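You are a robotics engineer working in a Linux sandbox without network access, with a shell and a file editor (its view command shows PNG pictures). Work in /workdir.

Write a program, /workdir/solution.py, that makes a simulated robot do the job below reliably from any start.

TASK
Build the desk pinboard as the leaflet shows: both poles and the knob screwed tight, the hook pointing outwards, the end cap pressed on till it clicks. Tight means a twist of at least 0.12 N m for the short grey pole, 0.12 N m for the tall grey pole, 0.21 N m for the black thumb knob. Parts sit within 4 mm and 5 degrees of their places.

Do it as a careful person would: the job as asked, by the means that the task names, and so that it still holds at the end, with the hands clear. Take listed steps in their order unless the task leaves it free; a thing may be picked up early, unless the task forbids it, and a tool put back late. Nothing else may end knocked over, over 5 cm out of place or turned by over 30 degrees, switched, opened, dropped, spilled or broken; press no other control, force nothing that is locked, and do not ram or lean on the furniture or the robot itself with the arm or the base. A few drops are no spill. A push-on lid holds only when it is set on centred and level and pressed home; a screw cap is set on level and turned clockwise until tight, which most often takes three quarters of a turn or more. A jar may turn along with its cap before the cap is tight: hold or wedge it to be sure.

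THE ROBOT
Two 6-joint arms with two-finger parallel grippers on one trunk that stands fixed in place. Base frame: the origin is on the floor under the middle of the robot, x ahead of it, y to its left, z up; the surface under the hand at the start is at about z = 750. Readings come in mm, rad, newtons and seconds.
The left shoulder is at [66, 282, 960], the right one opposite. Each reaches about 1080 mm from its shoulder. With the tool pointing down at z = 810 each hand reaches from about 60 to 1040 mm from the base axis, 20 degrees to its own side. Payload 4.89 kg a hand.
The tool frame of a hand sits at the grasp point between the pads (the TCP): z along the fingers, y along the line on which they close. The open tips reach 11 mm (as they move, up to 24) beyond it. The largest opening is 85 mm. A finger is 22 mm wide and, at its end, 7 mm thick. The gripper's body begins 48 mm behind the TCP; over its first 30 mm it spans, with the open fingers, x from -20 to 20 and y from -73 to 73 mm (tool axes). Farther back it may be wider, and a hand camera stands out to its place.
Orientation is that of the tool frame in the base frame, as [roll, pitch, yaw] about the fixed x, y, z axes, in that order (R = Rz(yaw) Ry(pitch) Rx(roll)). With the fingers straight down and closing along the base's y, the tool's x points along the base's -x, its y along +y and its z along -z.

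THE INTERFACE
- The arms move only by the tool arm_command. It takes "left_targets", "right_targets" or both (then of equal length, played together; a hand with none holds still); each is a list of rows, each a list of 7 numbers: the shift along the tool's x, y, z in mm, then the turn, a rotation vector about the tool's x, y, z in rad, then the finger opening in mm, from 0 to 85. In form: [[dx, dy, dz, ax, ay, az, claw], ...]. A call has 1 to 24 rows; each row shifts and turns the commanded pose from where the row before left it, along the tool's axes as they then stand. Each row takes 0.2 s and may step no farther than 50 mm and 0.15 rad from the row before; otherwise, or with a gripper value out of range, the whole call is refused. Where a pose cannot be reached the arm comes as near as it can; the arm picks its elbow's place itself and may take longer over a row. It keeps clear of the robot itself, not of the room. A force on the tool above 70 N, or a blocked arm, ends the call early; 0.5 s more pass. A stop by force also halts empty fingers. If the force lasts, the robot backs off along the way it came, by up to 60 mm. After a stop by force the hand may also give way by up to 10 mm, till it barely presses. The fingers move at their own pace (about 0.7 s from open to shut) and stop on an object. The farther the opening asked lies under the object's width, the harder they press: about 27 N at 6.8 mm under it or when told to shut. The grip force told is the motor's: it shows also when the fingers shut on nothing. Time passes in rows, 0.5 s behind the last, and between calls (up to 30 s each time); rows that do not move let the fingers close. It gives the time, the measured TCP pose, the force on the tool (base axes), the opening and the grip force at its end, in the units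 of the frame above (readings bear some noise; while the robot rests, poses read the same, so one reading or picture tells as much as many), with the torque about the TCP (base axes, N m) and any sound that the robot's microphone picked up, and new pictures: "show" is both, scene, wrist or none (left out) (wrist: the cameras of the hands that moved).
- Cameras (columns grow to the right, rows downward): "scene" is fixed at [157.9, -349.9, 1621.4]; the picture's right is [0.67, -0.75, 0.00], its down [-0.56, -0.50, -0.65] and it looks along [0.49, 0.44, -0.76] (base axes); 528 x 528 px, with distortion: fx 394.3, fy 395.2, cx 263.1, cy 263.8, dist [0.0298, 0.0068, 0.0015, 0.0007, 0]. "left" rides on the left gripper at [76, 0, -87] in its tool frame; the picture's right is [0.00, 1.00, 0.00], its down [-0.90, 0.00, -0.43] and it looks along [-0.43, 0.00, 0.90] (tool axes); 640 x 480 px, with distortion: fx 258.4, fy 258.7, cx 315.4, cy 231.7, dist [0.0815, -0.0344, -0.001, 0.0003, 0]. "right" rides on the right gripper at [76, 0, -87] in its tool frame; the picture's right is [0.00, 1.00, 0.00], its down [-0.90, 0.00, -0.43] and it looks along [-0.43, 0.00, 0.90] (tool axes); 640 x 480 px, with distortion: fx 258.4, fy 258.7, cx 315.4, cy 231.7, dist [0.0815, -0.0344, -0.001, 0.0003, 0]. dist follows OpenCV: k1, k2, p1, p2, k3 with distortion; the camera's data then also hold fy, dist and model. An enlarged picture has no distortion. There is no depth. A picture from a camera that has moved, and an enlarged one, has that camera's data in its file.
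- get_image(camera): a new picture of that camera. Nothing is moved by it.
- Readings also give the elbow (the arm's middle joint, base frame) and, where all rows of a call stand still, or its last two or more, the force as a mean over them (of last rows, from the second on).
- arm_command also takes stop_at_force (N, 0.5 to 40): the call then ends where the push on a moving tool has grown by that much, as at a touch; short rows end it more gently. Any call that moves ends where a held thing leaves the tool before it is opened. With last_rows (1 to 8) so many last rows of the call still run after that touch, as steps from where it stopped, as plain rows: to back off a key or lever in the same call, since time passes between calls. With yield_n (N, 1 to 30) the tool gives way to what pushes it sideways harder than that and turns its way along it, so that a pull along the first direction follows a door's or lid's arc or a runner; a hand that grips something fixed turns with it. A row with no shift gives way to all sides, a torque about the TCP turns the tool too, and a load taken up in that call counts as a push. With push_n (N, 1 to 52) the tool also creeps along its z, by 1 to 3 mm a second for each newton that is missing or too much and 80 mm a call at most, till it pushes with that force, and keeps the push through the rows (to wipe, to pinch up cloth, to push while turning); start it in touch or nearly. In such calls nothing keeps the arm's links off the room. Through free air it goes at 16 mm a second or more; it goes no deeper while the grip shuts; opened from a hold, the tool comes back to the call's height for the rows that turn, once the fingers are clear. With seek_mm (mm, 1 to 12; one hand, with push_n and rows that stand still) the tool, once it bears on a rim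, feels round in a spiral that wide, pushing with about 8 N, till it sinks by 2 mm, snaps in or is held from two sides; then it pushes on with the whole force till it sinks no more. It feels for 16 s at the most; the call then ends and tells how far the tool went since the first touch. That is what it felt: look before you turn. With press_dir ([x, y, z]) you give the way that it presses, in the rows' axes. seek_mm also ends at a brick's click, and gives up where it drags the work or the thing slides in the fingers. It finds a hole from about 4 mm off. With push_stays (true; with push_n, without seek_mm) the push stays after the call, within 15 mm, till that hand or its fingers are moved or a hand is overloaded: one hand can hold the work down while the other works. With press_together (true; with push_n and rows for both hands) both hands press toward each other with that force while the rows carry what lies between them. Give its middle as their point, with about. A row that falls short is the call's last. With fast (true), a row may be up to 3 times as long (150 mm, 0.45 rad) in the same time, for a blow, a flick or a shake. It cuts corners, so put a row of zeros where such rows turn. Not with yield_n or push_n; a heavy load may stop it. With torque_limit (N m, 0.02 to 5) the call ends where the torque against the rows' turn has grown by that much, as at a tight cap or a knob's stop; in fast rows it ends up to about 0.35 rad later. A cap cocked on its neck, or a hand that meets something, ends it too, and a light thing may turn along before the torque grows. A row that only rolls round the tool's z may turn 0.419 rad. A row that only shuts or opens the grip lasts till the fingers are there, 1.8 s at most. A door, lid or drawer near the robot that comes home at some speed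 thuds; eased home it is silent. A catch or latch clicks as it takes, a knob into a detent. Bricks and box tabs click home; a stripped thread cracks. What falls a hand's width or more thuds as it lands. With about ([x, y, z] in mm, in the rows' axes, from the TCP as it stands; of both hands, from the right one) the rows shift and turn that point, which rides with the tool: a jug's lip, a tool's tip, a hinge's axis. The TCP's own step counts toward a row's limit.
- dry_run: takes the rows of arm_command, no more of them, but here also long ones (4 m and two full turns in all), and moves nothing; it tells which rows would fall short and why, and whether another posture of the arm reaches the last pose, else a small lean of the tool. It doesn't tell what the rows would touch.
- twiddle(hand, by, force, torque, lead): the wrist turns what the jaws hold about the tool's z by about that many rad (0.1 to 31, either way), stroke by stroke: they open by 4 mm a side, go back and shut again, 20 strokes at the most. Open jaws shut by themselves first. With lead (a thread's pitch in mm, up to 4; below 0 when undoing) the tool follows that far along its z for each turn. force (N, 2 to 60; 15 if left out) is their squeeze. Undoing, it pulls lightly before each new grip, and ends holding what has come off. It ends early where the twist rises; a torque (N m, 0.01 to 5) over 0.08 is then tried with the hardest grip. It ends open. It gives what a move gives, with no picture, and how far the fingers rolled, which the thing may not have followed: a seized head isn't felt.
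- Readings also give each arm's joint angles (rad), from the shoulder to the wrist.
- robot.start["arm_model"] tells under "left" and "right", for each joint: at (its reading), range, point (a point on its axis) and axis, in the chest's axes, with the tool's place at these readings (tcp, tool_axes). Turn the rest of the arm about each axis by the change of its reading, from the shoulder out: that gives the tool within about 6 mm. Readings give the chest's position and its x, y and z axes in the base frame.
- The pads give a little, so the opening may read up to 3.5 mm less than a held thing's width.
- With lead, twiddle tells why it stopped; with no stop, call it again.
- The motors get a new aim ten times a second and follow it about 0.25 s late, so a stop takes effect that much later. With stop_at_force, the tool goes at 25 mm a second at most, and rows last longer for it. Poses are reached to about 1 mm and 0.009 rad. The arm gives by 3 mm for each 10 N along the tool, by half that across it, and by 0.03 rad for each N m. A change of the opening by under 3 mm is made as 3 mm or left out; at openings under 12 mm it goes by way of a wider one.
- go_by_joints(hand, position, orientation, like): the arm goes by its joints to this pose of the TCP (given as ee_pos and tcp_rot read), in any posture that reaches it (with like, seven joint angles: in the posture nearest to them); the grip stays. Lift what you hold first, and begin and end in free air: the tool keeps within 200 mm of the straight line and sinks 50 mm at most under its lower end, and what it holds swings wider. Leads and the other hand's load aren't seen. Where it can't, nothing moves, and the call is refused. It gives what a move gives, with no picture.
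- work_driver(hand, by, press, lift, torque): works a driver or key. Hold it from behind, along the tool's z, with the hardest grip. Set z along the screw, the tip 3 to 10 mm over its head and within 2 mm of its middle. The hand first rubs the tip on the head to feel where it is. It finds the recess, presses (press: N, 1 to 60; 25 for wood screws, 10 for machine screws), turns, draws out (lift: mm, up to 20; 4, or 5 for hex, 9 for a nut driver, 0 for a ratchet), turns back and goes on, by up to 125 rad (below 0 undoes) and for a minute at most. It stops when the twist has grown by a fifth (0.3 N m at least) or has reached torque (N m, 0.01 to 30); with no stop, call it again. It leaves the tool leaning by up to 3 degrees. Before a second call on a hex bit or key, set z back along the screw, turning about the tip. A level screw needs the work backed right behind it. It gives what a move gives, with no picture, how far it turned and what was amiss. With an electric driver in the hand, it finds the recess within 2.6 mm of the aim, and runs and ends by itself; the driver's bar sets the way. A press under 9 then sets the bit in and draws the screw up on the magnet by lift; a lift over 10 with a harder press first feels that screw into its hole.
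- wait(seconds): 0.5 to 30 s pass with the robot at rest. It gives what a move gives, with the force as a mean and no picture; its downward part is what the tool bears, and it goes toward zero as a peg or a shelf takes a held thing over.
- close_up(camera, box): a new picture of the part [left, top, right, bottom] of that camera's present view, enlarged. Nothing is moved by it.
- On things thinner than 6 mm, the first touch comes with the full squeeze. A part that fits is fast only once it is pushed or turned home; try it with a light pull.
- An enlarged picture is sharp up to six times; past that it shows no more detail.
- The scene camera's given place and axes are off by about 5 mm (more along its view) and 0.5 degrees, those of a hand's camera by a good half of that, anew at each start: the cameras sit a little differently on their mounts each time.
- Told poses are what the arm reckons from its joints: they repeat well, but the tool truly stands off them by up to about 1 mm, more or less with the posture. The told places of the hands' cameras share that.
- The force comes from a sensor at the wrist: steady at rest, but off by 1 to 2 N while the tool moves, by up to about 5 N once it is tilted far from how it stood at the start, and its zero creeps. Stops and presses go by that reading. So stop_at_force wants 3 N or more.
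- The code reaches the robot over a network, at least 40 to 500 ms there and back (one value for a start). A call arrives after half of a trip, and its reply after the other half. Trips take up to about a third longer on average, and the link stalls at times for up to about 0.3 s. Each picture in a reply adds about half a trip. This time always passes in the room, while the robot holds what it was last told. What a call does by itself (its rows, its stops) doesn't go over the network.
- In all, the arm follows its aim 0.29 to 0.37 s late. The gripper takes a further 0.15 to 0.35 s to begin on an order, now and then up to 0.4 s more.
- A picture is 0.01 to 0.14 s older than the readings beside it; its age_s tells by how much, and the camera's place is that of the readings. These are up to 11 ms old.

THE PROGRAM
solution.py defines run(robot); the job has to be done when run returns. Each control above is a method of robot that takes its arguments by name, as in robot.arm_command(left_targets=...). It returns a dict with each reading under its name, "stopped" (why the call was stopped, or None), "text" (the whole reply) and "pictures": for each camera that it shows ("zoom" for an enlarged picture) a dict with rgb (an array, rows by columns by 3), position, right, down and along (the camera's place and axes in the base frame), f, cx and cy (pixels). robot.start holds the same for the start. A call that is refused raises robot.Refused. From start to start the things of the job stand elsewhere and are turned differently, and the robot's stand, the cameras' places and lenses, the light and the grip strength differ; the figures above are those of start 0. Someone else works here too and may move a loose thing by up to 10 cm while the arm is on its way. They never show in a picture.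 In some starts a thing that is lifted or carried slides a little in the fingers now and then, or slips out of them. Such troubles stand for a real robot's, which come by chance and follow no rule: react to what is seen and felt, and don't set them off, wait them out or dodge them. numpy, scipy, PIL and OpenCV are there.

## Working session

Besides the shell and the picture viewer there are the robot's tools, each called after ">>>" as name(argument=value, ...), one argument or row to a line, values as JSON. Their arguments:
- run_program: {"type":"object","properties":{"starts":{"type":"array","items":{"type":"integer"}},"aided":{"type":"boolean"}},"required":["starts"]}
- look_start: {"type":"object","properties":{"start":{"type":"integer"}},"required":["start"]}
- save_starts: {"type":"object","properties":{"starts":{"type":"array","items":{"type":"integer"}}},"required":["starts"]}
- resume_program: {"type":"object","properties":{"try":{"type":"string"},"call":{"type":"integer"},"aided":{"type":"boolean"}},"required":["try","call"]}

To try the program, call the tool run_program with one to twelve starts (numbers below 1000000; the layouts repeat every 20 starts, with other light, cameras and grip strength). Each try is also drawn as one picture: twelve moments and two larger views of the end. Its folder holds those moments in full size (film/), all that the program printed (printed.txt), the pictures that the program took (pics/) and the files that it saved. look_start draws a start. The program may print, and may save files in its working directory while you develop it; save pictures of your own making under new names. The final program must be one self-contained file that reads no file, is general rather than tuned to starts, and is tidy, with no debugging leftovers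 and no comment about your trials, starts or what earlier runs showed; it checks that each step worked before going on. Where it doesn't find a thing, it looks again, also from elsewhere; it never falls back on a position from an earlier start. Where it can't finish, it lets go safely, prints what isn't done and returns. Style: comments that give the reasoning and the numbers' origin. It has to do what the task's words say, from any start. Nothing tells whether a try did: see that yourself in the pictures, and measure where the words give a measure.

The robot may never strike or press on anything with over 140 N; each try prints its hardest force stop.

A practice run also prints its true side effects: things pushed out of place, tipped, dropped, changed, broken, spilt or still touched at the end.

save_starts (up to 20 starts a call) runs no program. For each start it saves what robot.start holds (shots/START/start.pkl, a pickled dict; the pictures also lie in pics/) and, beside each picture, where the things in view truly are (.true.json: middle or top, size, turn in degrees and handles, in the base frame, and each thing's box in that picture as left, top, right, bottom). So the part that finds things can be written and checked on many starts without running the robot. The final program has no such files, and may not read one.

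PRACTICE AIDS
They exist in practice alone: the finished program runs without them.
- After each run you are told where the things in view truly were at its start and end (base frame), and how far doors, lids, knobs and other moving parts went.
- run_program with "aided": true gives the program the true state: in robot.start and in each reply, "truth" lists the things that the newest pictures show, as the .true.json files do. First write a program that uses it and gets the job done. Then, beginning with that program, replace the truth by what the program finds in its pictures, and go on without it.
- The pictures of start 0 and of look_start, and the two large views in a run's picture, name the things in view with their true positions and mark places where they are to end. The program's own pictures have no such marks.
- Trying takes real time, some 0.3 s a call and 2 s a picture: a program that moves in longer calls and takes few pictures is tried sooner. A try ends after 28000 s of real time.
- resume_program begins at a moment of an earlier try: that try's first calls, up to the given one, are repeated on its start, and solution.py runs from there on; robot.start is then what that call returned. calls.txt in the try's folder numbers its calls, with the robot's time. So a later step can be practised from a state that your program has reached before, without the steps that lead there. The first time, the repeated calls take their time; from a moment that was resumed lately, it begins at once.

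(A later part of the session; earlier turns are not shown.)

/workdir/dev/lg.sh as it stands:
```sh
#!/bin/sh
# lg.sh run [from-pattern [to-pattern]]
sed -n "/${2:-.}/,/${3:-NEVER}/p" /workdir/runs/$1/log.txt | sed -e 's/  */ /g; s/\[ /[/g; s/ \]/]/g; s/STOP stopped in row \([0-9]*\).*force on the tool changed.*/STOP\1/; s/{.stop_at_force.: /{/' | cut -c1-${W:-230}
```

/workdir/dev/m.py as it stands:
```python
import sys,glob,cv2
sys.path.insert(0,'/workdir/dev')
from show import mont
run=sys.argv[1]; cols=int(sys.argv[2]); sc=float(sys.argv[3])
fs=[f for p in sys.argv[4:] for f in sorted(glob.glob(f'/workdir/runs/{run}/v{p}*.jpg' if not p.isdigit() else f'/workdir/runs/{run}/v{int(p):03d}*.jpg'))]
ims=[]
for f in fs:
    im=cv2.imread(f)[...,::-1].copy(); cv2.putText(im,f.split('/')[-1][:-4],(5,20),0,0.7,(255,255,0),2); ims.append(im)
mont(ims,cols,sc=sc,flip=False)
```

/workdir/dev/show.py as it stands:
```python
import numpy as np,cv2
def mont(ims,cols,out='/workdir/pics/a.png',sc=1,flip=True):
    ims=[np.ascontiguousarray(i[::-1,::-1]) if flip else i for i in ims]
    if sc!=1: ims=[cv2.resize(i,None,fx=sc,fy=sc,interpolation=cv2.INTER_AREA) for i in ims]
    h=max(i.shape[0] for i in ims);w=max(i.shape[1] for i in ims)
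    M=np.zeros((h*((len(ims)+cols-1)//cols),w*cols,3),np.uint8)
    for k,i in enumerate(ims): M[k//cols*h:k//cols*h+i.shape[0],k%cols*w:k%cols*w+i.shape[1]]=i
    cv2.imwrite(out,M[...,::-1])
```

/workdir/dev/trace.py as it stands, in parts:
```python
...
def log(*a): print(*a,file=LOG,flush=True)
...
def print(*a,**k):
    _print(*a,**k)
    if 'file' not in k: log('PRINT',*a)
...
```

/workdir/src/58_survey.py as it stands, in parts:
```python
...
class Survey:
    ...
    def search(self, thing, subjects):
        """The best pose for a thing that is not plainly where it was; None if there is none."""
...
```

>>> run_program(
  starts=[66,67,68,69,70,71],
)

```text
start 66: the program ran to its end; ended at 863 s after 299 calls; force stops 0; side effects: none; picture: runs/035_start66/film.png
truly, at the start (base frame, mm): pinboard base middle [712.0, 50.0, 765.0], turned -90.0 degrees; pen ledge middle [578.0, 48.0, 760.0], turned 96.0 degrees; pink felt panel middle [853.0, 366.0, 816.0], turned -72.0 degrees; headset hook middle [723.0, 323.0, 761.0], turned -151.0 degrees; purple spacer middle [803.0, 0.0, 772.0], turned -37.0 degrees; small maple shelf middle [690.0, 435.0, 761.0], turned -1.0 degrees; teal pen cup middle [621.0, 295.0, 781.0], turned 83.0 degrees; short grey pole middle [781.0, -305.0, 828.0], turned -93.0 degrees; tall grey pole middle [778.0, -369.0, 857.0], turned -93.0 degrees; cream end cap middle [713.0, -159.0, 760.0], turned 71.0 degrees; black thumb knob middle [714.0, -212.0, 760.0], turned -16.0 degrees; panel rest middle [853.0, 366.0, 764.0], turned -72.0 degrees; pole block middle [779.0, -337.0, 768.0], turned -93.0 degrees; pinboard leaflet middle [909.0, -60.0, 895.0], turned -90.0 degrees; board wiper middle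 [610.0, -485.0, 760.0], turned 4.0 degrees
truly, at the end (base frame, mm): pinboard base middle [712.0, 50.0, 765.0], turned -90.0 degrees; pen ledge middle [710.0, 50.0, 774.0], turned -90.0 degrees; pink felt panel middle [853.0, 366.0, 816.0], turned -72.0 degrees; headset hook middle [723.0, 323.0, 761.0], turned -151.0 degrees; purple spacer middle [624.0, -177.0, 772.0], turned -52.0 degrees; small maple shelf middle [690.0, 435.0, 761.0], turned -1.0 degrees; teal pen cup middle [621.0, 295.0, 781.0], turned 83.0 degrees; short grey pole middle [833.0, -55.0, 758.0], turned 0.0 degrees; tall grey pole middle [778.0, -369.0, 857.0], turned -93.0 degrees; cream end cap middle [713.0, -159.0, 760.0], turned 71.0 degrees; black thumb knob middle [714.0, -212.0, 760.0], turned -16.0 degrees
truly, parts that move: brown kit box lid flap turns from 90 (shut) to 0 (open) degrees: 0 at the start, 0 to 0 on the way, 0 at the end
Setback: the short pole has slipped out of its grip
Setback: the short pole cannot be stood up
Setback: the short pole cannot be stood up
Setback: the short pole cannot be stood up
Setback: the short pole cannot be stood up
Setback: the short pole cannot be stood up
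Giving up, as it failed six times. Not done: short pole, tall pole, panel, spacer, hook, end cap, shelf, knob, cup

start 67: the program ran to its end; ended at 1839 s after 721 calls; force stops 0; side effects: none; picture: runs/035_start67/film.png
truly, at the start (base frame, mm): pinboard base middle [761.0, 55.0, 765.0], turned -86.0 degrees; pen ledge middle [624.0, 85.0, 760.0], turned -91.0 degrees; pink felt panel middle [922.0, 345.0, 816.0], turned -93.0 degrees; headset hook middle [754.0, 451.0, 761.0], turned 95.0 degrees; purple spacer middle [703.0, -386.0, 772.0], turned 61.0 degrees; small maple shelf middle [604.0, 352.0, 761.0], turned 29.0 degrees; teal pen cup middle [664.0, 513.0, 781.0], turned -123.0 degrees; short grey pole middle [671.0, -177.0, 828.0], turned -95.0 degrees; tall grey pole middle [665.0, -240.0, 857.0], turned -95.0 degrees; cream end cap middle [592.0, -174.0, 760.0], turned -146.0 degrees; black thumb knob middle [586.0, -230.0, 760.0], turned 89.0 degrees; pole block middle [668.0, -209.0, 768.0], turned -95.0 degrees; panel rest middle [922.0, 345.0, 764.0], turned -93.0 degrees; board wiper middle [660.0, -485.0, 760.0], turned 4.0 degrees
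truly, at the end (base frame, mm): pinboard base middle [761.0, 55.0, 765.0], turned -87.0 degrees; pen ledge middle [757.0, 55.0, 774.0], turned -87.0 degrees; pink felt panel middle [785.0, 56.0, 828.0], turned 93.0 degrees; headset hook middle [775.0, 215.0, 898.0], turned -86.0 degrees; purple spacer middle [793.0, -79.0, 910.0], turned 91.0 degrees; small maple shelf middle [793.0, -79.0, 944.0], turned -12.0 degrees; teal pen cup middle [664.0, 513.0, 781.0], turned -123.0 degrees; short grey pole middle [777.0, 191.0, 840.0], turned -66.0 degrees; tall grey pole middle [792.0, -79.0, 869.0], turned -98.0 degrees; cream end cap middle [777.0, 191.0, 914.0], turned -110.0 degrees; black thumb knob middle [586.0, -230.0, 760.0], turned 89.0 degrees; pinboard leaflet middle [930.0, -54.0, 895.0], turned -94.0 degrees; pole block middle [668.0, -209.0, 768.0], turned -95.0 degrees
truly, parts that move: brown kit box lid flap turns from 90 (shut) to 0 (open) degrees: 0 at the start, 0 to 0 on the way, 0 at the end; brown kit box lid turns from 90 (shut) to 0 (open) degrees: 0 at the start, 0 to 0 on the way, 0 at the end
Setback: the ledge is no longer where it was
Setback: the short pole has slipped out of its grip
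Setback: the shelf has slipped out of its grip
Setback: the left arm did not get there: no way is clear
Setback: the left arm did not get there: no way is clear
Setback: the left arm did not get there: no way is clear
Setback: the left arm did not get there: no way is clear
Setback: the left arm did not get there: no way is clear
Giving up, as it failed six times. Not done: shelf, knob, cup

start 68: the program ran to its end; ended at 2166 s after 839 calls; force stops 0; side effects: none; picture: runs/035_start68/film.png
truly, at the start (base frame, mm): pinboard base middle [645.0, 57.0, 765.0], turned 102.0 degrees; pen ledge middle [482.0, 99.0, 760.0], turned -88.0 degrees; pink felt panel middle [707.0, 412.0, 816.0], turned -80.0 degrees; headset hook middle [499.0, 496.0, 761.0], turned -21.0 degrees; purple spacer middle [480.0, -167.0, 772.0], turned 9.0 degrees; small maple shelf middle [513.0, 389.0, 761.0], turned 92.0 degrees; teal pen cup middle [588.0, 563.0, 781.0], turned 67.0 degrees; short grey pole middle [550.0, -203.0, 828.0], turned -90.0 degrees; tall grey pole middle [550.0, -267.0, 857.0], turned -90.0 degrees; cream end cap middle [490.0, -105.0, 760.0], turned 178.0 degrees; black thumb knob middle [596.0, -345.0, 760.0], turned 98.0 degrees; panel rest middle [707.0, 412.0, 764.0], turned -80.0 degrees; pole block middle [550.0, -235.0, 768.0], turned -90.0 degrees; pinboard leaflet middle [809.0, -10.0, 895.0], turned -90.0 degrees; board wiper middle [510.0, -435.0, 760.0], turned 4.0 degrees; yellow card pack middle [650.0, -435.0, 760.0], turned -6.0 degrees
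truly, at the end (base frame, mm): pinboard base middle [645.0, 56.0, 765.0], turned 102.0 degrees; pen ledge middle [648.0, 57.0, 774.0], turned 102.0 degrees; pink felt panel middle [622.0, 52.0, 828.0], turned -78.0 degrees; headset hook middle [656.0, -103.0, 898.0], turned 103.0 degrees; purple spacer middle [593.0, 183.0, 910.0], turned 55.0 degrees; small maple shelf middle [594.0, 183.0, 944.0], turned 71.0 degrees; teal pen cup middle [682.0, -25.0, 799.0], turned -166.0 degrees; short grey pole middle [651.0, -80.0, 840.0], turned -129.0 degrees; tall grey pole middle [593.0, 183.0, 869.0], turned -55.0 degrees; cream end cap middle [651.0, -80.0, 914.0], turned -158.0 degrees; black thumb knob middle [593.0, 183.0, 966.0], turned 115.0 degrees
truly, parts that move: brown kit box lid turns from 90 (shut) to 0 (open) degrees: 0 at the start, 0 to 0 on the way, 0 at the end; brown kit box lid flap turns from 90 (shut) to 0 (open) degrees: 0 at the start, 0 to 0 on the way, 0 at the end; brown kit box left lid wing turns from 90 (shut) to 0 (open) degrees: 0 at the start, 0 to 0 on the way, 0 at the end; brown kit box right lid wing turns from 90 (shut) to 0 (open) degrees: 0 at the start, 0 to 0 on the way, 0 at the end
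Setback: the end cap is no longer where it was
Setback: the end cap has slipped out of its grip
Setback: the knob has slipped out of its grip
The pinboard is built.

start 69: the program ran to its end; ended at 2412 s after 802 calls; force stops 0; side effects: none; picture: runs/035_start69/film.png
truly, at the start (base frame, mm): pinboard base middle [659.0, 45.0, 765.0], turned -89.0 degrees; pen ledge middle [517.0, 31.0, 760.0], turned -90.0 degrees; pink felt panel middle [817.0, 330.0, 816.0], turned -99.0 degrees; headset hook middle [713.0, 322.0, 761.0], turned -106.0 degrees; purple spacer middle [688.0, -183.0, 772.0], turned 112.0 degrees; small maple shelf middle [556.0, 386.0, 761.0], turned 83.0 degrees; teal pen cup middle [628.0, 499.0, 781.0], turned 46.0 degrees; short grey pole middle [701.0, -290.0, 828.0], turned -93.0 degrees; tall grey pole middle [698.0, -354.0, 857.0], turned -93.0 degrees; cream end cap middle [488.0, -193.0, 760.0], turned 104.0 degrees; black thumb knob middle [501.0, -397.0, 760.0], turned 160.0 degrees; pinboard leaflet middle [843.0, -152.0, 895.0], turned -91.0 degrees; pole block middle [700.0, -322.0, 768.0], turned -93.0 degrees; yellow card pack middle [700.0, -485.0, 760.0], turned -6.0 degrees; board wiper middle [560.0, -485.0, 760.0], turned 4.0 degrees; panel rest middle [817.0, 330.0, 764.0], turned -99.0 degrees
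truly, at the end (base frame, mm): pinboard base middle [659.0, 45.0, 765.0], turned -89.0 degrees; pen ledge middle [656.0, 45.0, 774.0], turned -89.0 degrees; pink felt panel middle [682.0, 45.0, 828.0], turned 91.0 degrees; headset hook middle [679.0, 204.0, 898.0], turned -89.0 degrees; purple spacer middle [686.0, -89.0, 910.0], turned -94.0 degrees; small maple shelf middle [685.0, -89.0, 944.0], turned 39.0 degrees; teal pen cup middle [639.0, 132.0, 799.0], turned -41.0 degrees; short grey pole middle [679.0, 180.0, 840.0], turned -106.0 degrees; tall grey pole middle [685.0, -89.0, 869.0], turned -83.0 degrees; cream end cap middle [679.0, 180.0, 914.0], turned 121.0 degrees; black thumb knob middle [685.0, -89.0, 966.0], turned 178.0 degrees
truly, parts that move: brown kit box lid flap turns from 90 (shut) to 0 (open) degrees: 0 at the start, 0 to 0 on the way, 0 at the end; brown kit box left lid wing turns from 90 (shut) to 0 (open) degrees: 0 at the start, 0 to 0 on the way, 0 at the end; brown kit box lid turns from 90 (shut) to 0 (open) degrees: 0 at the start, 0 to 0 on the way, 0 at the end
Setback: the spacer has slipped out of its grip
Setback: the shelf has slipped out of its grip
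Setback: the fingers did not close on the knob
Setback: the knob has slipped out of its grip
The pinboard is built.

start 70: the program ran to its end; ended at 2299 s after 857 calls; force stops 0; side effects: none; picture: runs/035_start70/film.png
truly, at the start (base frame, mm): pinboard base middle [657.0, 74.0, 765.0], turned 95.0 degrees; pen ledge middle [528.0, -14.0, 760.0], turned 90.0 degrees; pink felt panel middle [773.0, 333.0, 816.0], turned -99.0 degrees; headset hook middle [680.0, 354.0, 761.0], turned -100.0 degrees; purple spacer middle [636.0, -420.0, 772.0], turned 179.0 degrees; small maple shelf middle [540.0, 367.0, 761.0], turned -164.0 degrees; teal pen cup middle [536.0, 523.0, 781.0], turned -11.0 degrees; short grey pole middle [702.0, -279.0, 828.0], turned -100.0 degrees; tall grey pole middle [692.0, -342.0, 857.0], turned -100.0 degrees; cream end cap middle [630.0, -201.0, 760.0], turned 61.0 degrees; black thumb knob middle [737.0, -188.0, 760.0], turned 82.0 degrees; pole block middle [697.0, -311.0, 768.0], turned -100.0 degrees; pinboard leaflet middle [845.0, -50.0, 895.0], turned -89.0 degrees; panel rest middle [773.0, 333.0, 764.0], turned -99.0 degrees; board wiper middle [560.0, -485.0, 760.0], turned 4.0 degrees; yellow card pack middle [700.0, -485.0, 760.0], turned -6.0 degrees
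truly, at the end (base frame, mm): pinboard base middle [657.0, 74.0, 765.0], turned 95.0 degrees; pen ledge middle [661.0, 74.0, 774.0], turned 95.0 degrees; pink felt panel middle [635.0, 72.0, 828.0], turned -85.0 degrees; headset hook middle [648.0, -86.0, 898.0], turned 94.0 degrees; purple spacer middle [623.0, 206.0, 910.0], turned -96.0 degrees; small maple shelf middle [623.0, 206.0, 944.0], turned 170.0 degrees; teal pen cup middle [683.0, -11.0, 799.0], turned 82.0 degrees; short grey pole middle [646.0, -63.0, 840.0], turned -118.0 degrees; tall grey pole middle [622.0, 206.0, 869.0], turned -66.0 degrees; cream end cap middle [646.0, -63.0, 914.0], turned -123.0 degrees; black thumb knob middle [622.0, 206.0, 966.0], turned 90.0 degrees
truly, parts that move: brown kit box lid turns from 90 (shut) to 0 (open) degrees: 0 at the start, 0 to 0 on the way, 0 at the end; brown kit box lid flap turns from 90 (shut) to 0 (open) degrees: 0 at the start, 0 to 0 on the way, 0 at the end; brown kit box right lid wing turns from 90 (shut) to 0 (open) degrees: 0 at the start, 0 to 0 on the way, 0 at the end
Setback: the spacer has slipped out of its grip
Setback: the end cap has slipped out of its grip
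Setback: the knob has slipped out of its grip
The pinboard is built.

start 71: the program ran to its end; ended at 1416 s after 563 calls; force stops 0; side effects: none; picture: runs/035_start71/film.png
truly, at the start (base frame, mm): pinboard base middle [682.0, -31.0, 765.0], turned 85.0 degrees; pen ledge middle [539.0, 31.0, 760.0], turned -91.0 degrees; pink felt panel middle [663.0, 297.0, 816.0], turned -76.0 degrees; headset hook middle [868.0, 200.0, 761.0], turned 93.0 degrees; purple spacer middle [488.0, -275.0, 772.0], turned -99.0 degrees; small maple shelf middle [522.0, 415.0, 761.0], turned -24.0 degrees; teal pen cup middle [774.0, 501.0, 781.0], turned 26.0 degrees; short grey pole middle [688.0, -263.0, 828.0], turned -80.0 degrees; tall grey pole middle [699.0, -326.0, 857.0], turned -80.0 degrees; cream end cap middle [575.0, -327.0, 760.0], turned -76.0 degrees; black thumb knob middle [557.0, -175.0, 760.0], turned -45.0 degrees; panel rest middle [663.0, 297.0, 764.0], turned -76.0 degrees; pole block middle [694.0, -294.0, 768.0], turned -80.0 degrees; board wiper middle [560.0, -485.0, 760.0], turned 4.0 degrees; pinboard leaflet middle [835.0, -135.0, 895.0], turned -88.0 degrees; yellow card pack middle [700.0, -485.0, 760.0], turned -6.0 degrees
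truly, at the end (base frame, mm): pinboard base middle [682.0, -31.0, 765.0], turned 85.0 degrees; pen ledge middle [541.0, 91.0, 760.0], turned -92.0 degrees; pink felt panel middle [663.0, 297.0, 816.0], turned -76.0 degrees; headset hook middle [868.0, 200.0, 761.0], turned 93.0 degrees; purple spacer middle [488.0, -275.0, 772.0], turned -99.0 degrees; small maple shelf middle [522.0, 415.0, 761.0], turned -24.0 degrees; teal pen cup middle [772.0, 326.0, 781.0], turned 40.0 degrees; short grey pole middle [688.0, -263.0, 828.0], turned -80.0 degrees; tall grey pole middle [699.0, -326.0, 857.0], turned -80.0 degrees; cream end cap middle [575.0, -327.0, 760.0], turned -76.0 degrees; black thumb knob middle [557.0, -175.0, 760.0], turned -45.0 degrees
truly, parts that move: brown kit box lid turns from 90 (shut) to 0 (open) degrees: 0 at the start, 0 to 0 on the way, 0 at the end
Setback: the ledge is not seen where it should be
Setback: the ledge is not seen where it should be
Setback: the ledge is not seen where it should be
Setback: the ledge is not seen where it should be
Setback: the ledge is not seen where it should be
Setback: the ledge is not seen where it should be
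Giving up, as it failed six times. Not done: ledge, short pole, tall pole, panel, spacer, hook, end cap, shelf, knob, cup
```

```bash
cd /workdir; ls runs | tail -6; W=220 sh dev/lg.sh 035_start71 | grep -v "^ w " | head -60
```

```text
035_start66
035_start67
035_start68
035_start69
035_start70
035_start71
PLAN drop {np.str_('short pole'), np.str_('spacer'), np.str_('hook')} slide {np.str_('tall pole')}
desk [452. -958. 750.] [928. 578. 750.]
SURVEY v1 2s missing: [] 
cal [0.6 0.6 3.9] r[0.1 0.1 -0.1] [-0.5 1.1 1.3] r[0.1 -0.1 0.1]
SURVEY v5 26s missing: ['leaflet'] 
hemmed ['cup'] 17s
hemmed [] 17s
 choose cup: left w40 grip [5. 0. 59.] lean 30 roll 1.13 at [774. 502. 750.] (1.7s)
 fit v14 start_loose_part sup 0.97 n342 shift [0.5 -0.2 0.] r[0. 0. -0.]
 [shut] t149 p[777.2 497.3 809.5] F[0.9 -1.2 -0.2] T[0.18 0.15 -0.01] w39.6 
 [left n29 {6} miss2.9] t162 p[776.1 322.5 809.4] F[1.2 -1.4 -0.1] T[0.24 0.19 -0.04] w39.6 rel [451.9 -41.4 -18.1] r[0. -0.1 -130.2] STOP5
put down [772. 326. 760.] r[0. 0. -45.1]
 lookouts left [-190. 0. 184.] [91. -91. 233.] (0.6s)
 fit v15 start_make_out_part sup 0.91 n408 shift [-0. 0. -0.] r[0. 0. 0.]
 MADE cup lead [772. 326. 781.] t0 -> [772. 327. 782.] t0 sup 0.91 ev 207 rival 172 mouth [1.02, 0.0] sunk False (2s)
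EXAMINED cup True [771.9 327.1 750.] r[0. 0. 0.] astray False
relocate cup 24 True 25s
===== ledge t189
 choose ledge: left w48 grip [0. -39. 27.] lean 0 roll 1.12 at [565. 31. 750.] (0.9s)
 fit v17 ledge_loose_part sup 0.90 n510 shift [0.2 -0. 0.2] r[-0. 0. -0.2]
 [shut] t208 p[525.3 32.2 777.8] F[0.6 -0.3 0.4] T[-0.01 0.11 0.] w48.0 
 lookouts right [-197. -342. 223.] [-298. -0. 170.] (0.4s)
 fit v18 ledge_rough_board sup 0.66 n1228 shift [1. -1.1 0.4] r[-0.3 0.1 -0.3]
 fit v18 ledge_exact_board sup 0.66 n1234 shift [-0. -0.1 0.1] r[-0. 0. -0.]
 fit v21 ledge_rough_board sup 0.84 n1482 shift [2.6 -0.2 0.7] r[0.1 -0. -0.2]
 fit v21 ledge_exact_board sup 0.84 n1482 shift [0. -0. -0.] r[0. -0. 0.]
 guesses 0.45/152/z1 0.45/164/z-2 0.23/-676/z-30 0.37/-96/z-0 0.39/-23/z-1 0.15/-907/z-25 0.46/176/z1 0.45/149/z1 0.16/-805/z-21
 fit v24 ledge_sight_part sup 0.46 n3040 shift [6. 0.8 -0.4] r[-0.1 -12.6 0.9]
 SIGHT ledge [-5.6 0.9 71.7] r[0.3 0.3 -1.2]
 fit v30 ledge_rough_board sup 0.84 n1482 shift [2.6 -0.2 0.7] r[0.1 -0. -0.2]
 fit v30 ledge_exact_board sup 0.84 n1482 shift [0. -0. -0.] r[0. -0. 0.]
 fit v33 ledge_rough_board sup 0.67 n1222 shift [1.1 -0.7 0.1] r[-0.2 0. -0.2]
 fit v33 ledge_exact_board sup 0.67 n1228 shift [-0. -0.1 0.1] r[-0. 0. -0.]
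 guesses 0.48/227/z-1 0.49/272/z-1 0.25/-599/z-31 0.46/190/z-1 0.39/-32/z-3 0.15/-891/z-24 0.45/150/z-3 0.49/268/z-1 0.15/-832/z-25
 fit v36 ledge_sight_part sup 0.49 n3019 shift [8.4 -0. -13.4] r[0.2 -0.2 -0.4]
 SIGHT ledge [-8.2 -0.5 71.] r[0.1 -0.4 0.3]
 fit v42 ledge_rough_board sup 0.71 n1220 shift [1.4 -0.1 -0.5] r[-0.1 0.1 -0.2]
 fit v42 ledge_exact_board sup 0.71 n1224 shift [-0. -0. 0.] r[-0. 0. -0.]
 fit v45 ledge_rough_board sup 0.86 n1482 shift [2.7 -0.3 0.8] r[0.1 -0. -0.2]
 fit v45 ledge_exact_board sup 0.86 n1482 shift [0. -0. -0.] r[0. -0. 0.]
 guesses 0.49/283/z0 0.49/273/z0 0.23/-663/z-30 0.41/31/z-1 0.15/-821/z-10 0.14/-946/z-27 0.49/279/z0 0.48/224/z0 0.15/-873/z-24
 fit v48 ledge_sight_part sup 0.49 n2987 shift [1.5 0.2 -0.5] r[0.3 0.1 -0.1]
 SIGHT ledge [-2.1 0.9 72.2] r[-0. 0. -0.3]
 lookouts right [-288. 77. 527.] [-263. -456. 295.] (0.6s)
 fit v54 ledge_rough_board sup 0.76 n960 shift [2. -0.3 -0.5] r[0. 0. -0.3]
 fit v54 ledge_exact_board sup 0.77 n962 shift [-0.1 0.1 0.1] r[0. 0. -0.]
 fit v57 ledge_rough_board sup 0.72 n1244 shift [1. -0.6 -2.] r[-0.2 0.2 -0.1]
 fit v57 ledge_exact_board sup 0.72 n1240 shift [-0. -0. 0.] r[-0. 0. -0.]
 guesses 0.48/273/z-0 0.49/314/z-1 0.47/256/z-1 0.44/133/z0 0.40/-3/z-5 0.22/-720/z-45 0.46/213/z-1 0.41/52/z-2 0.38/-61/z-4
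 fit v60 ledge_sight_part sup 0.49 n3528 shift [6.3 -0.3 -13.2] r[0.1 0.3 0.3]
 SIGHT ledge [-5.8 -1.2 71.5] r[-0.1 0.4 -0.5]
 fit v66 ledge_rough_board sup 0.74 n1254 shift [1.1 -0.1 -1.7] r[-0.2 0.1 -0.2]
 fit v66 ledge_exact_board sup 0.74 n1250 shift [-0. -0. 0.] r[-0. 0. -0.]
 fit v69 ledge_rough_board sup 0.79 n966 shift [2.2 -0.5 -0.5] r[0.1 0. -0.2]
 fit v69 ledge_exact_board sup 0.79 n965 shift [-0.1 0.1 0.2] r[0. 0. 0.]
 guesses 0.48/272/z1 0.47/265/z0 0.41/49/z-3 0.45/191/z1 0.45/168/z-1 0.20/-779/z-47 0.45/198/z0 0.46/225/z0 0.40/-5/z-4
 fit v72 ledge_sight_part sup 0.48 n3586 shift [1.2 0.3 -0.5] r[-0. -0. -0.]
 SIGHT ledge [-0.7 0.6 72.9] r[0.5 0.1 -0.5]
 fit v78 ledge_rough_board sup 0.79 n964 shift [2. -0.2 -0.1] r[0. 0.1 -0.3]
 fit v78 ledge_exact_board sup 0.79 n964 shift [0. 0. -0.] r[-0. 0. -0.]
```

```bash
cd /workdir && W=220 sh dev/lg.sh 035_start67 "===== shelf" | grep -v "^ w " | head -40; echo; W=220 sh dev/lg.sh 035_start66 "===== short" | grep -v "^ w " | head -24
```

```text
===== shelf t1598
 choose shelf: left w30 grip [-2. 0. 35.] lean 10 roll 0.04 at [603. 351. 750.] (1.1s)
 fit v276 shelf_loose_part sup 0.90 n510 shift [0.7 -0.3 0.5] r[0. 0. 0.]
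 [shut] t1613 p[602.1 351.2 785.9] F[-0.8 -0.2 0.3] T[0. -0.06 -0.01] w28.0 
 DROP shelf at row 19
 DROPPED at [671. 192. 1056.]
 [left n8 {} miss1.2] t1621 p[672.6 192.7 1055.8] F[-0.4 0.2 -0.2] T[-0.05 -0.05 0.] w33.2 rel [-275.8 -100.3 87.4] r[-0.2 0.1 79.9] ['heard: thud']
PRINT Setback: the shelf has slipped out of its grip
SURVEY v277 5s missing: ['shelf'] short pole [775.4 190.3 768.3] r[-0.3 0.7 -86.7]
 lookouts left [-165. 95. 184.] [0. -228. 132.] (0.6s)
 fit v286 shelf_make_out_part sup 0.94 n563 shift [-0. 0. 0.] r[0. -0. -0.]
 MADE shelf lead [648. 253. 762.] t0 -> [648. 253. 762.] t0 sup 0.94 ev 305 rival 208 mouth sunk False (3s)
EXAMINED shelf True [648.4 252.7 750.] r[0. 0. 0.] astray False
===== shelf t1691
 choose shelf: left w30 grip [-2. 0. 35.] lean 10 roll -0.06 at [648. 253. 750.] (1.4s)
 fit v288 shelf_loose_part sup 0.89 n515 shift [-0. 0. 0.4] r[0. 0. 0.]
 [shut] t1706 p[646.2 252.5 784.7] F[-0.5 -1.1 0.] T[0.11 -0.07 0.01] w29.3 
 lookouts right [-395. 0. 223.] [59. -220. 132.] (0.7s)
 fit v289 shelf_rough_board sup 0.77 n1072 shift [1.5 2.2 -1.3] r[0.1 0.2 0.4]
 fit v289 shelf_exact_board sup 0.81 n202 shift [-0.3 0.1 -0.1] r[-0. 0. -0.]
 fit v291 shelf_rough_board sup 0.80 n1406 shift [-0.4 7.5 -5.4] r[0. 0.1 0.2]
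 fit v291 shelf_exact_board sup 0.87 n598 shift [-0.3 0. -0.3] r[0. -0. -0.1]
 guesses 0.52/190/z1 0.52/187/z1 0.10/-566/z-34 0.52/197/z1 0.41/17/z0 0.12/-521/z-26 0.52/198/z1 0.50/168/z1 0.12/-489/z-22
 fit v293 shelf_sight_part sup 0.52 n1605 shift [3.3 -1.6 -1.1] r[0.4 -12.3 0.]
 SIGHT shelf [-0.5 -4.9 47.5] r[-1.1 0.2 60.1]
 fit v297 shelf_rough_board sup 0.79 n1396 shift [-0.4 7.8 -5.7] r[0.1 0.1 0.2]
 fit v297 shelf_exact_board sup 0.85 n595 shift [-0.3 0. -0.3] r[0. -0. -0.1]
 fit v299 shelf_rough_board sup 0.76 n1081 shift [1.5 2.1 -1.3] r[0.1 0.2 0.5]
 fit v299 shelf_exact_board sup 0.81 n205 shift [-0.3 0.1 -0.] r[-0. 0. -0.]
 guesses 0.49/143/z0 0.49/143/z0 0.11/-562/z-33 0.50/151/z0 0.40/-4/z-0 0.12/-525/z-26 0.49/139/z0 0.50/155/z0 0.20/-334/z-7
 fit v301 shelf_sight_part sup 0.50 n1590 shift [1.3 -0.9 -14.3] r[-0. -12.6 -0.]
 SIGHT shelf [-0.2 -1. 47.] r[-0.7 -0. 60.1]
 lookouts right [-380. 220. 416.] [-59. -220. 132.] (0.8s)
 fit v305 shelf_rough_board sup 0.73 n840 shift [-0.7 2.6 0.1] r[0.1 0.2 0.3]
 fit v305 shelf_exact_board sup 0.71 n216 shift [-0.4 0.1 -0.1] r[0. -0. -0.]
 fit v307 shelf_rough_board sup 0.69 n1594 shift [1.2 1.5 0.] r[-0.1 0.3 0.3]
 fit v307 shelf_exact_board sup 0.92 n415 shift [-0.4 -0. -0.2] r[-0. -0. -0.2]
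 guesses 0.85/592/z-1 0.85/591/z-1 0.33/-94/z-8
 fit v309 shelf_sight_part sup 0.85 n1326 shift [-3.3 1.7 1.4] r[0.3 1.5 -0.]
 SIGHT shelf [0.4 2.8 46.6] r[-1.7 1.1 60.]

===== short pole t316
 choose short pole: right w16 grip [-2. 0. 141.] lean 10 roll 0.84 at [780. -305. 756.] (0.7s)
 fit v42 shortpole_loose_part sup 0.76 n307 shift [1. -0.4 -0.] r[-0. 0.1 -0.]
 [shut] t331 p[779.5 -304.3 896.8] F[0.5 0.2 0.1] T[0.02 0.04 0.] w15.6 
 DROP short pole at row 14
 DROPPED at [763. -137. 952.]
PRINT Setback: the short pole has slipped out of its grip
SURVEY v43 7s missing: ['short pole'] 
 lookouts right [-114. -198. 132.] [-161. 161. 132.] (0.6s)
 fit v52 shortpole_make_out_part sup 0.89 n1136 shift [-0. 0. -0.] r[-0. -0. -0.]
 MADE short pole lead [828. -56. 764.] t90 -> [832. -54. 758.] t90 sup 0.89 ev 553 rival 511 mouth [0.28, -0.34] sunk False (4s)
EXAMINED short pole True [832.6 -126.6 757.8] r[-69.4 69.1 69.4] astray True
===== short pole t416
STAND UP short pole stand057
relocate short pole 54 False 64s
PRINT Setback: the short pole cannot be stood up
SURVEY v58 7s missing: ['short pole'] 
 lookouts right [-114. -198. 132.] [-161. 161. 132.] (0.7s)
 fit v67 shortpole_make_out_part sup 0.81 n1208 shift [0.2 0.2 2.1] r[0.5 -0.5 -0.]
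 MADE short pole lead [836. -54. 758.] t90 -> [830. -54. 760.] t90 sup 0.81 ev 491 rival 522 mouth [-0.19] sunk False (4s)
EXAMINED short pole True [829.6 18.6 760.7] r[69.3 69.6 -68.8] astray True
===== short pole t519
STAND UP short pole stand072
relocate short pole 54 False 61s
```

```bash
cd /workdir && python dev/m.py 035_start71 4 0.6 18 19 20 21 22 23 24 25 26 27 28 29
```

```text
(no output)
```

View /workdir/pics/a.png

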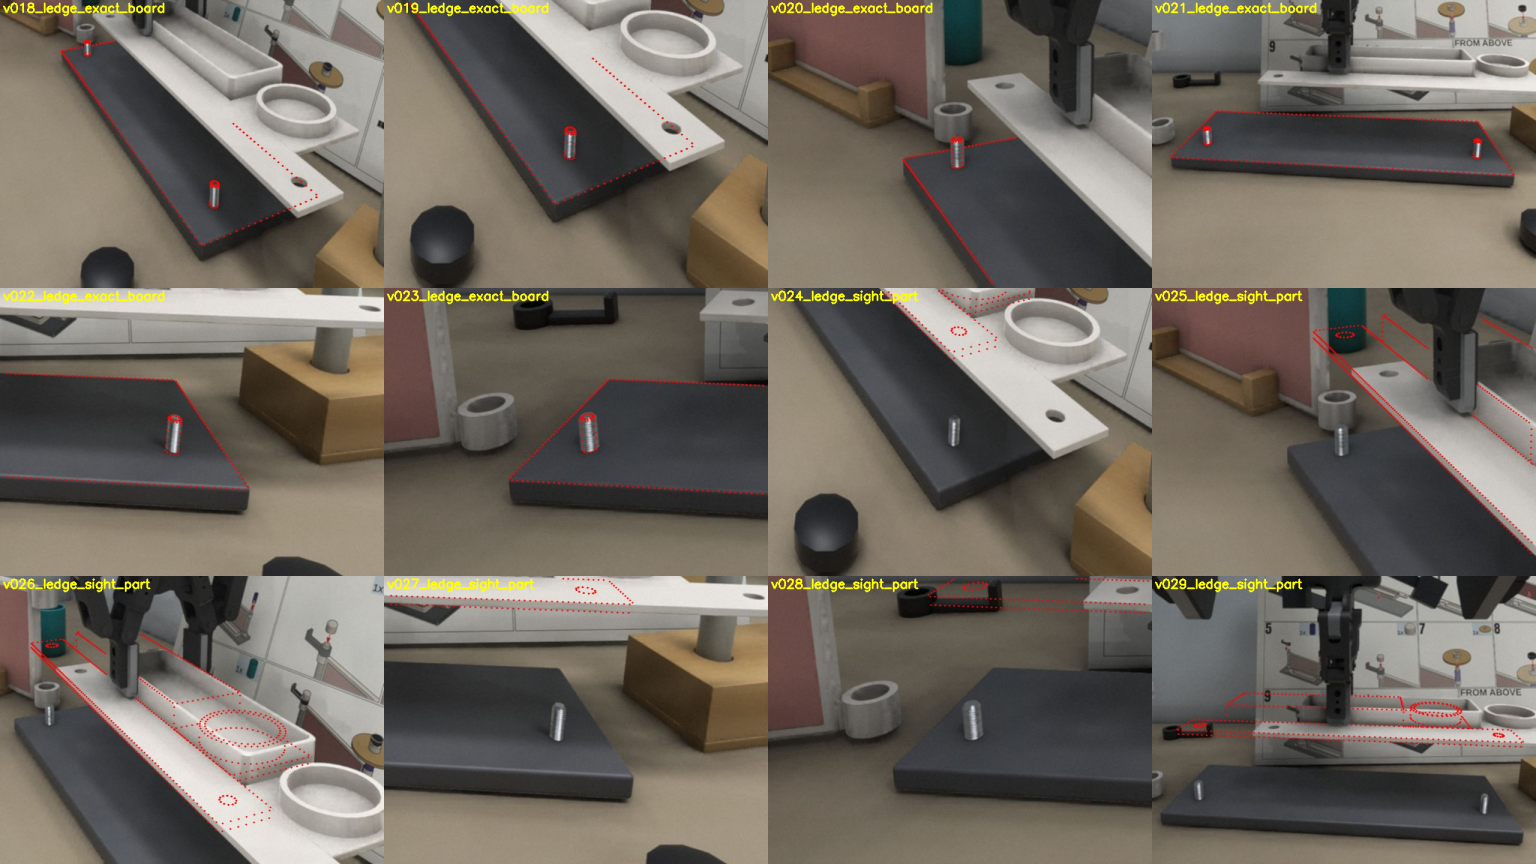

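```bash
cd /workdir && python dev/m.py 035_start71 2 1 17 29; grep -n "" runs/035_start71/calls.txt | sed -n 60,90p; ls runs/035_start71/film | head -20; grep -c "no longer where" runs/0{28,29,30,31,32,33,34,35}*/printed.txt | grep -v ":0"
```

```text
60:60 142.6 s close_up
61:61 144.0 s arm_command
62:62 146.8 s arm_command
63:63 149.4 s arm_command
64:64 151.4 s arm_command
65:65 154.2 s arm_command
66:66 159.8 s arm_command
67:67 161.7 s arm_command
68:68 163.5 s arm_command
69:69 165.1 s arm_command
70:70 166.8 s arm_command
71:71 168.4 s arm_command
72:72 170.0 s arm_command
73:73 174.0 s arm_command
74:74 176.0 s arm_command
75:75 179.7 s arm_command
76:76 179.9 s close_up
77:77 185.1 s arm_command
78:78 185.3 s close_up
79:79 188.9 s wait
80:80 192.1 s arm_command
81:81 197.8 s arm_command
82:82 201.2 s arm_command
83:83 201.5 s close_up
84:84 202.9 s arm_command
85:85 205.7 s arm_command
86:86 207.7 s arm_command
87:87 209.8 s arm_command
88:88 215.7 s arm_command
89:89 217.3 s arm_command
90:90 220.2 s arm_command
00_0s.png
01_43s.png
02_73s.png
03_136s.png
04_198s.png
05_313s.png
06_419s.png
07_603s.png
08_850s.png
09_1131s.png
10_1255s.png
11_1416s.png
runs/031_start2/printed.txt:1
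runs/031_start8/printed.txt:1
runs/032_start10/printed.txt:1
runs/032_start7/printed.txt:5
runs/035_start67/printed.txt:1
runs/035_start68/printed.txt:1
```

View /workdir/pics/a.png

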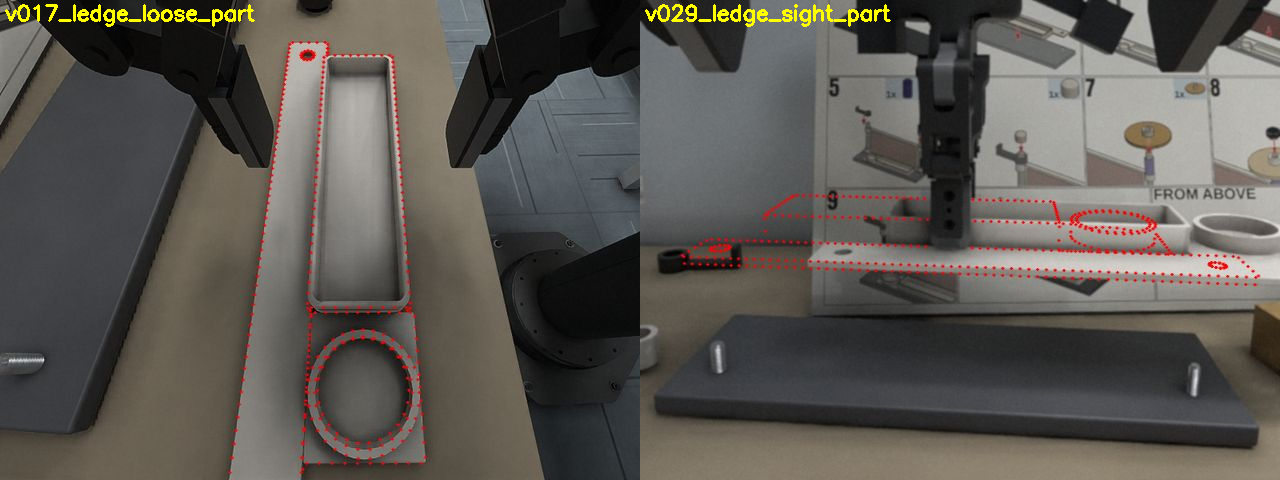

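```bash
cd /workdir && python dev/m.py 035_start67 3 0.8 289 290 291 292 295 296; W=220 sh dev/lg.sh 035_start67 "v309 shelf" | grep -v "exact_board" | head -50
```

```text
 fit v309 shelf_sight_part sup 0.85 n1326 shift [-3.3 1.7 1.4] r[0.3 1.5 -0.]
 SIGHT shelf [0.4 2.8 46.6] r[-1.7 1.1 60.]
 fit v313 shelf_rough_board sup 0.68 n1588 shift [1.2 1.8 -0.2] r[-0. 0.3 0.3]
 fit v315 shelf_rough_board sup 0.74 n831 shift [-0.5 2.9 -0.] r[0.1 0.2 0.3]
 guesses 0.85/591/z0 0.85/590/z0 0.30/-143/z-11
 fit v317 shelf_sight_part sup 0.85 n1304 shift [0.1 -0.1 -0.] r[0. 0. -0.]
 SIGHT shelf [0.2 -0.2 47.4] r[0.2 -0.2 60.]
 w [0.37 -0.09 47.08] F[-0.3 -1.1 -1.2] T[0.13 -0.03 0.03]
 w [0.77 -0.01 20.98] F[-0.5 -0.2 -0.3] T[0.03 -0.01 0.01]
 w [0.67 -0.11 20.08] F[-0.5 -0.4 -0.4] T[0.07 -0.02 0.02]
 w [0.77 -0.01 17.98] F[-0.3 -0.5 -0.6] T[0.1 -0.02 0.01]
PRINT Setback: the left arm did not get there: no way is clear
PRINT Setback: the left arm did not get there: no way is clear
PRINT Setback: the left arm did not get there: no way is clear
PRINT Setback: the left arm did not get there: no way is clear
PRINT Setback: the left arm did not get there: no way is clear
PRINT Giving up, as it failed six times. Not done: shelf, knob, cup
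FINISH t1832 cpu269
```

View /workdir/pics/a.png

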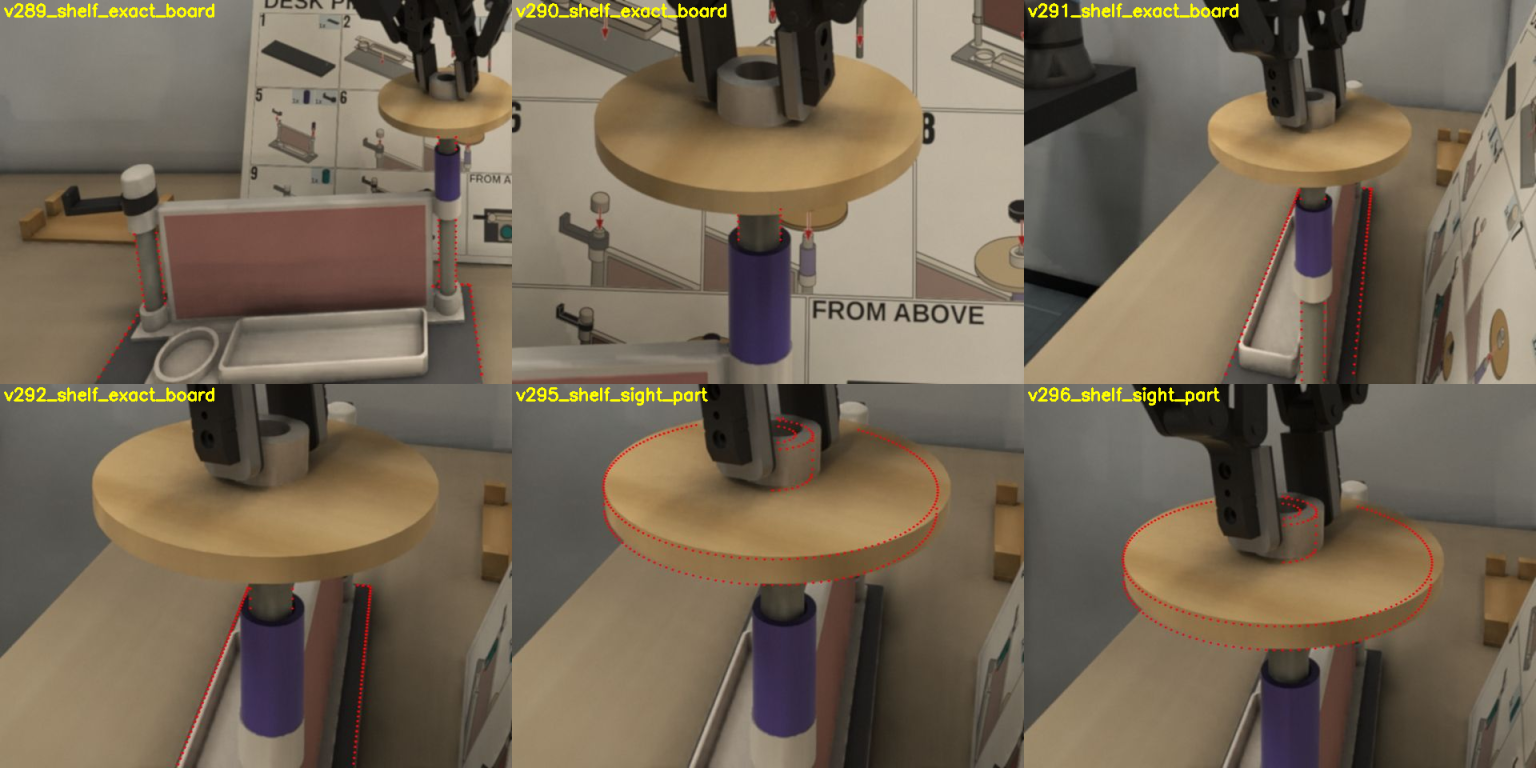

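```bash
cd /workdir && python - <<'E'
import glob,re,numpy as np
R=[]
for f in sorted(glob.glob('runs/03[2-5]*/log.txt')):
    for l in open(f):
        m=re.search(r'fit v(\d+) (\w+)_rough_board sup (\S+) n(\d+) shift \[([^\]]*)\] r\[([^\]]*)\]',l)
        if m: R.append((f[5:16],m[1],m[2],float(m[3]),int(m[4]),*map(float,m[5].split()),*map(float,m[6].split())))
A=np.array([r[3:] for r in R]); print(len(A))
for k,n in enumerate('sup n x y z rx ry rz'.split()): print(n,np.percentile(A[:,k],[0,1,5,25,50,75,95,99,100]))
d=np.linalg.norm(A[:,2:5],axis=1); print(np.percentile(d,[50,75,90,95,99]))
seen=set()
for r,x in zip(R,d):
    if (x>4.2 or abs(r[7])>2.2) and (r[0],r[2]) not in seen: seen.add((r[0],r[2])); print(r)
E
```

```text
896
sup [0.52 0.61 0.67 0.75 0.8  0.85 0.91 0.93 0.96]
n [  61.    185.75  444.    874.5  1384.5  1829.25 2345.5  2916.35 3013.  ]
x [-6.    -2.605 -1.925 -0.4    0.5    1.4    4.    10.61  11.   ]
y [-10.     -5.605  -2.1    -0.4     0.2     1.3     3.1     4.305   7.8  ]
z [-5.7 -2.5 -1.4 -0.3  0.2  0.7  1.6  2.8  9.4]
rx [-0.9 -0.8 -0.3 -0.1  0.   0.1  0.2  0.4  0.5]
ry [-0.9 -0.5 -0.3  0.   0.   0.2  0.4  0.7  0.8]
rz [-1.2   -0.805 -0.5   -0.1    0.     0.2    0.6    2.405  2.8  ]
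[ 1.86547389  2.66598839  4.18927133  5.17589897 11.0265588 ]
('032_start0/', '18', 'ledge', 0.75, 1312, -0.5, 4.3, -3.4, 0.1, -0.2, 0.0)
('032_start0/', '99', 'panel', 0.83, 1798, -0.1, 4.2, -1.9, -0.3, 0.0, 0.4)
('032_start0/', '192', 'endcap', 0.89, 505, -2.4, -2.4, 2.4, -0.1, -0.1, 0.4)
('032_start10', '183', 'shelf', 0.72, 995, 0.1, 2.7, 4.2, 0.2, -0.0, -0.0)
('032_start12', '157', 'hook', 0.77, 1901, -4.1, -0.0, 1.3, -0.2, -0.3, 0.5)
('032_start12', '182', 'endcap', 0.82, 601, -4.9, 0.2, 0.7, -0.2, -0.0, 0.1)
('032_start4/', '36', 'ledge', 0.8, 932, 4.0, -0.0, 2.6, -0.7, 0.1, 0.1)
('032_start4/', '178', 'shortpole', 0.77, 2309, 4.3, 2.5, -1.1, -0.5, -0.0, -0.7)
('032_start4/', '224', 'panel', 0.79, 1780, 0.8, 6.3, -1.4, -0.3, 0.1, 0.0)
('032_start5/', '77', 'panel', 0.87, 1708, 0.2, 1.8, -2.5, -0.2, 0.4, 0.3)
('032_start5/', '206', 'cup', 0.71, 1741, 4.0, -2.4, -0.2, -0.0, 0.1, -0.9)
('032_start7/', '127', 'tallpole', 0.66, 1931, 4.7, 0.1, 0.6, -0.0, 0.0, 1.2)
('032_start7/', '406', 'panel', 0.74, 224, -0.5, 3.4, 2.4, 0.1, 0.1, -1.0)
('034_start60', '18', 'ledge', 0.83, 1316, -0.3, 4.4, -2.7, 0.1, -0.2, -0.1)
('034_start65', '18', 'ledge', 0.76, 968, 4.1, -5.6, 2.8, -0.0, -0.0, 0.1)
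('035_start66', '30', 'ledge', 0.88, 1074, -0.2, -1.3, -2.6, -0.3, -0.2, 0.3)
('035_start67', '78', 'ledge', 0.93, 1327, 0.8, -2.1, -2.8, -0.5, -0.3, 0.1)
('035_start67', '150', 'tallpole', 0.84, 1511, 4.2, 0.9, -2.6, 0.3, -0.3, 0.6)
('035_start67', '160', 'panel', 0.77, 1677, 0.6, 3.9, -2.3, -0.2, 0.4, 0.1)
('035_start67', '245', 'hook', 0.73, 1441, 1.8, -3.6, 2.4, 0.1, 0.0, -0.4)
('035_start67', '268', 'endcap', 0.77, 1292, 3.1, -2.9, -0.9, 0.0, -0.1, -0.1)
('035_start67', '291', 'shelf', 0.8, 1406, -0.4, 7.5, -5.4, 0.0, 0.1, 0.2)
('035_start68', '60', 'shortpole', 0.74, 2073, 5.3, 0.3, -1.4, 0.2, 0.0, -0.0)
('035_start68', '140', 'panel', 0.76, 1237, 0.5, 1.0, 2.3, 0.2, -0.0, -0.1)
('035_start69', '96', 'panel', 0.84, 1725, 0.4, 2.7, -2.3, -0.1, 0.0, -0.2)
('035_start70', '27', 'ledge', 0.89, 1318, -1.6, 0.2, -2.5, -0.1, -0.5, 0.3)
('035_start70', '59', 'tallpole', 0.72, 1770, -6.0, 1.7, 0.8, 0.3, 0.1, 0.7)
('035_start70', '278', 'cup', 0.81, 1504, 2.2, -3.6, -2.3, -0.3, 0.0, 0.2)
('035_start71', '314', 'ledge', 0.6, 824, 5.0, -6.3, 4.1, 0.0, 0.0, -0.1)
```

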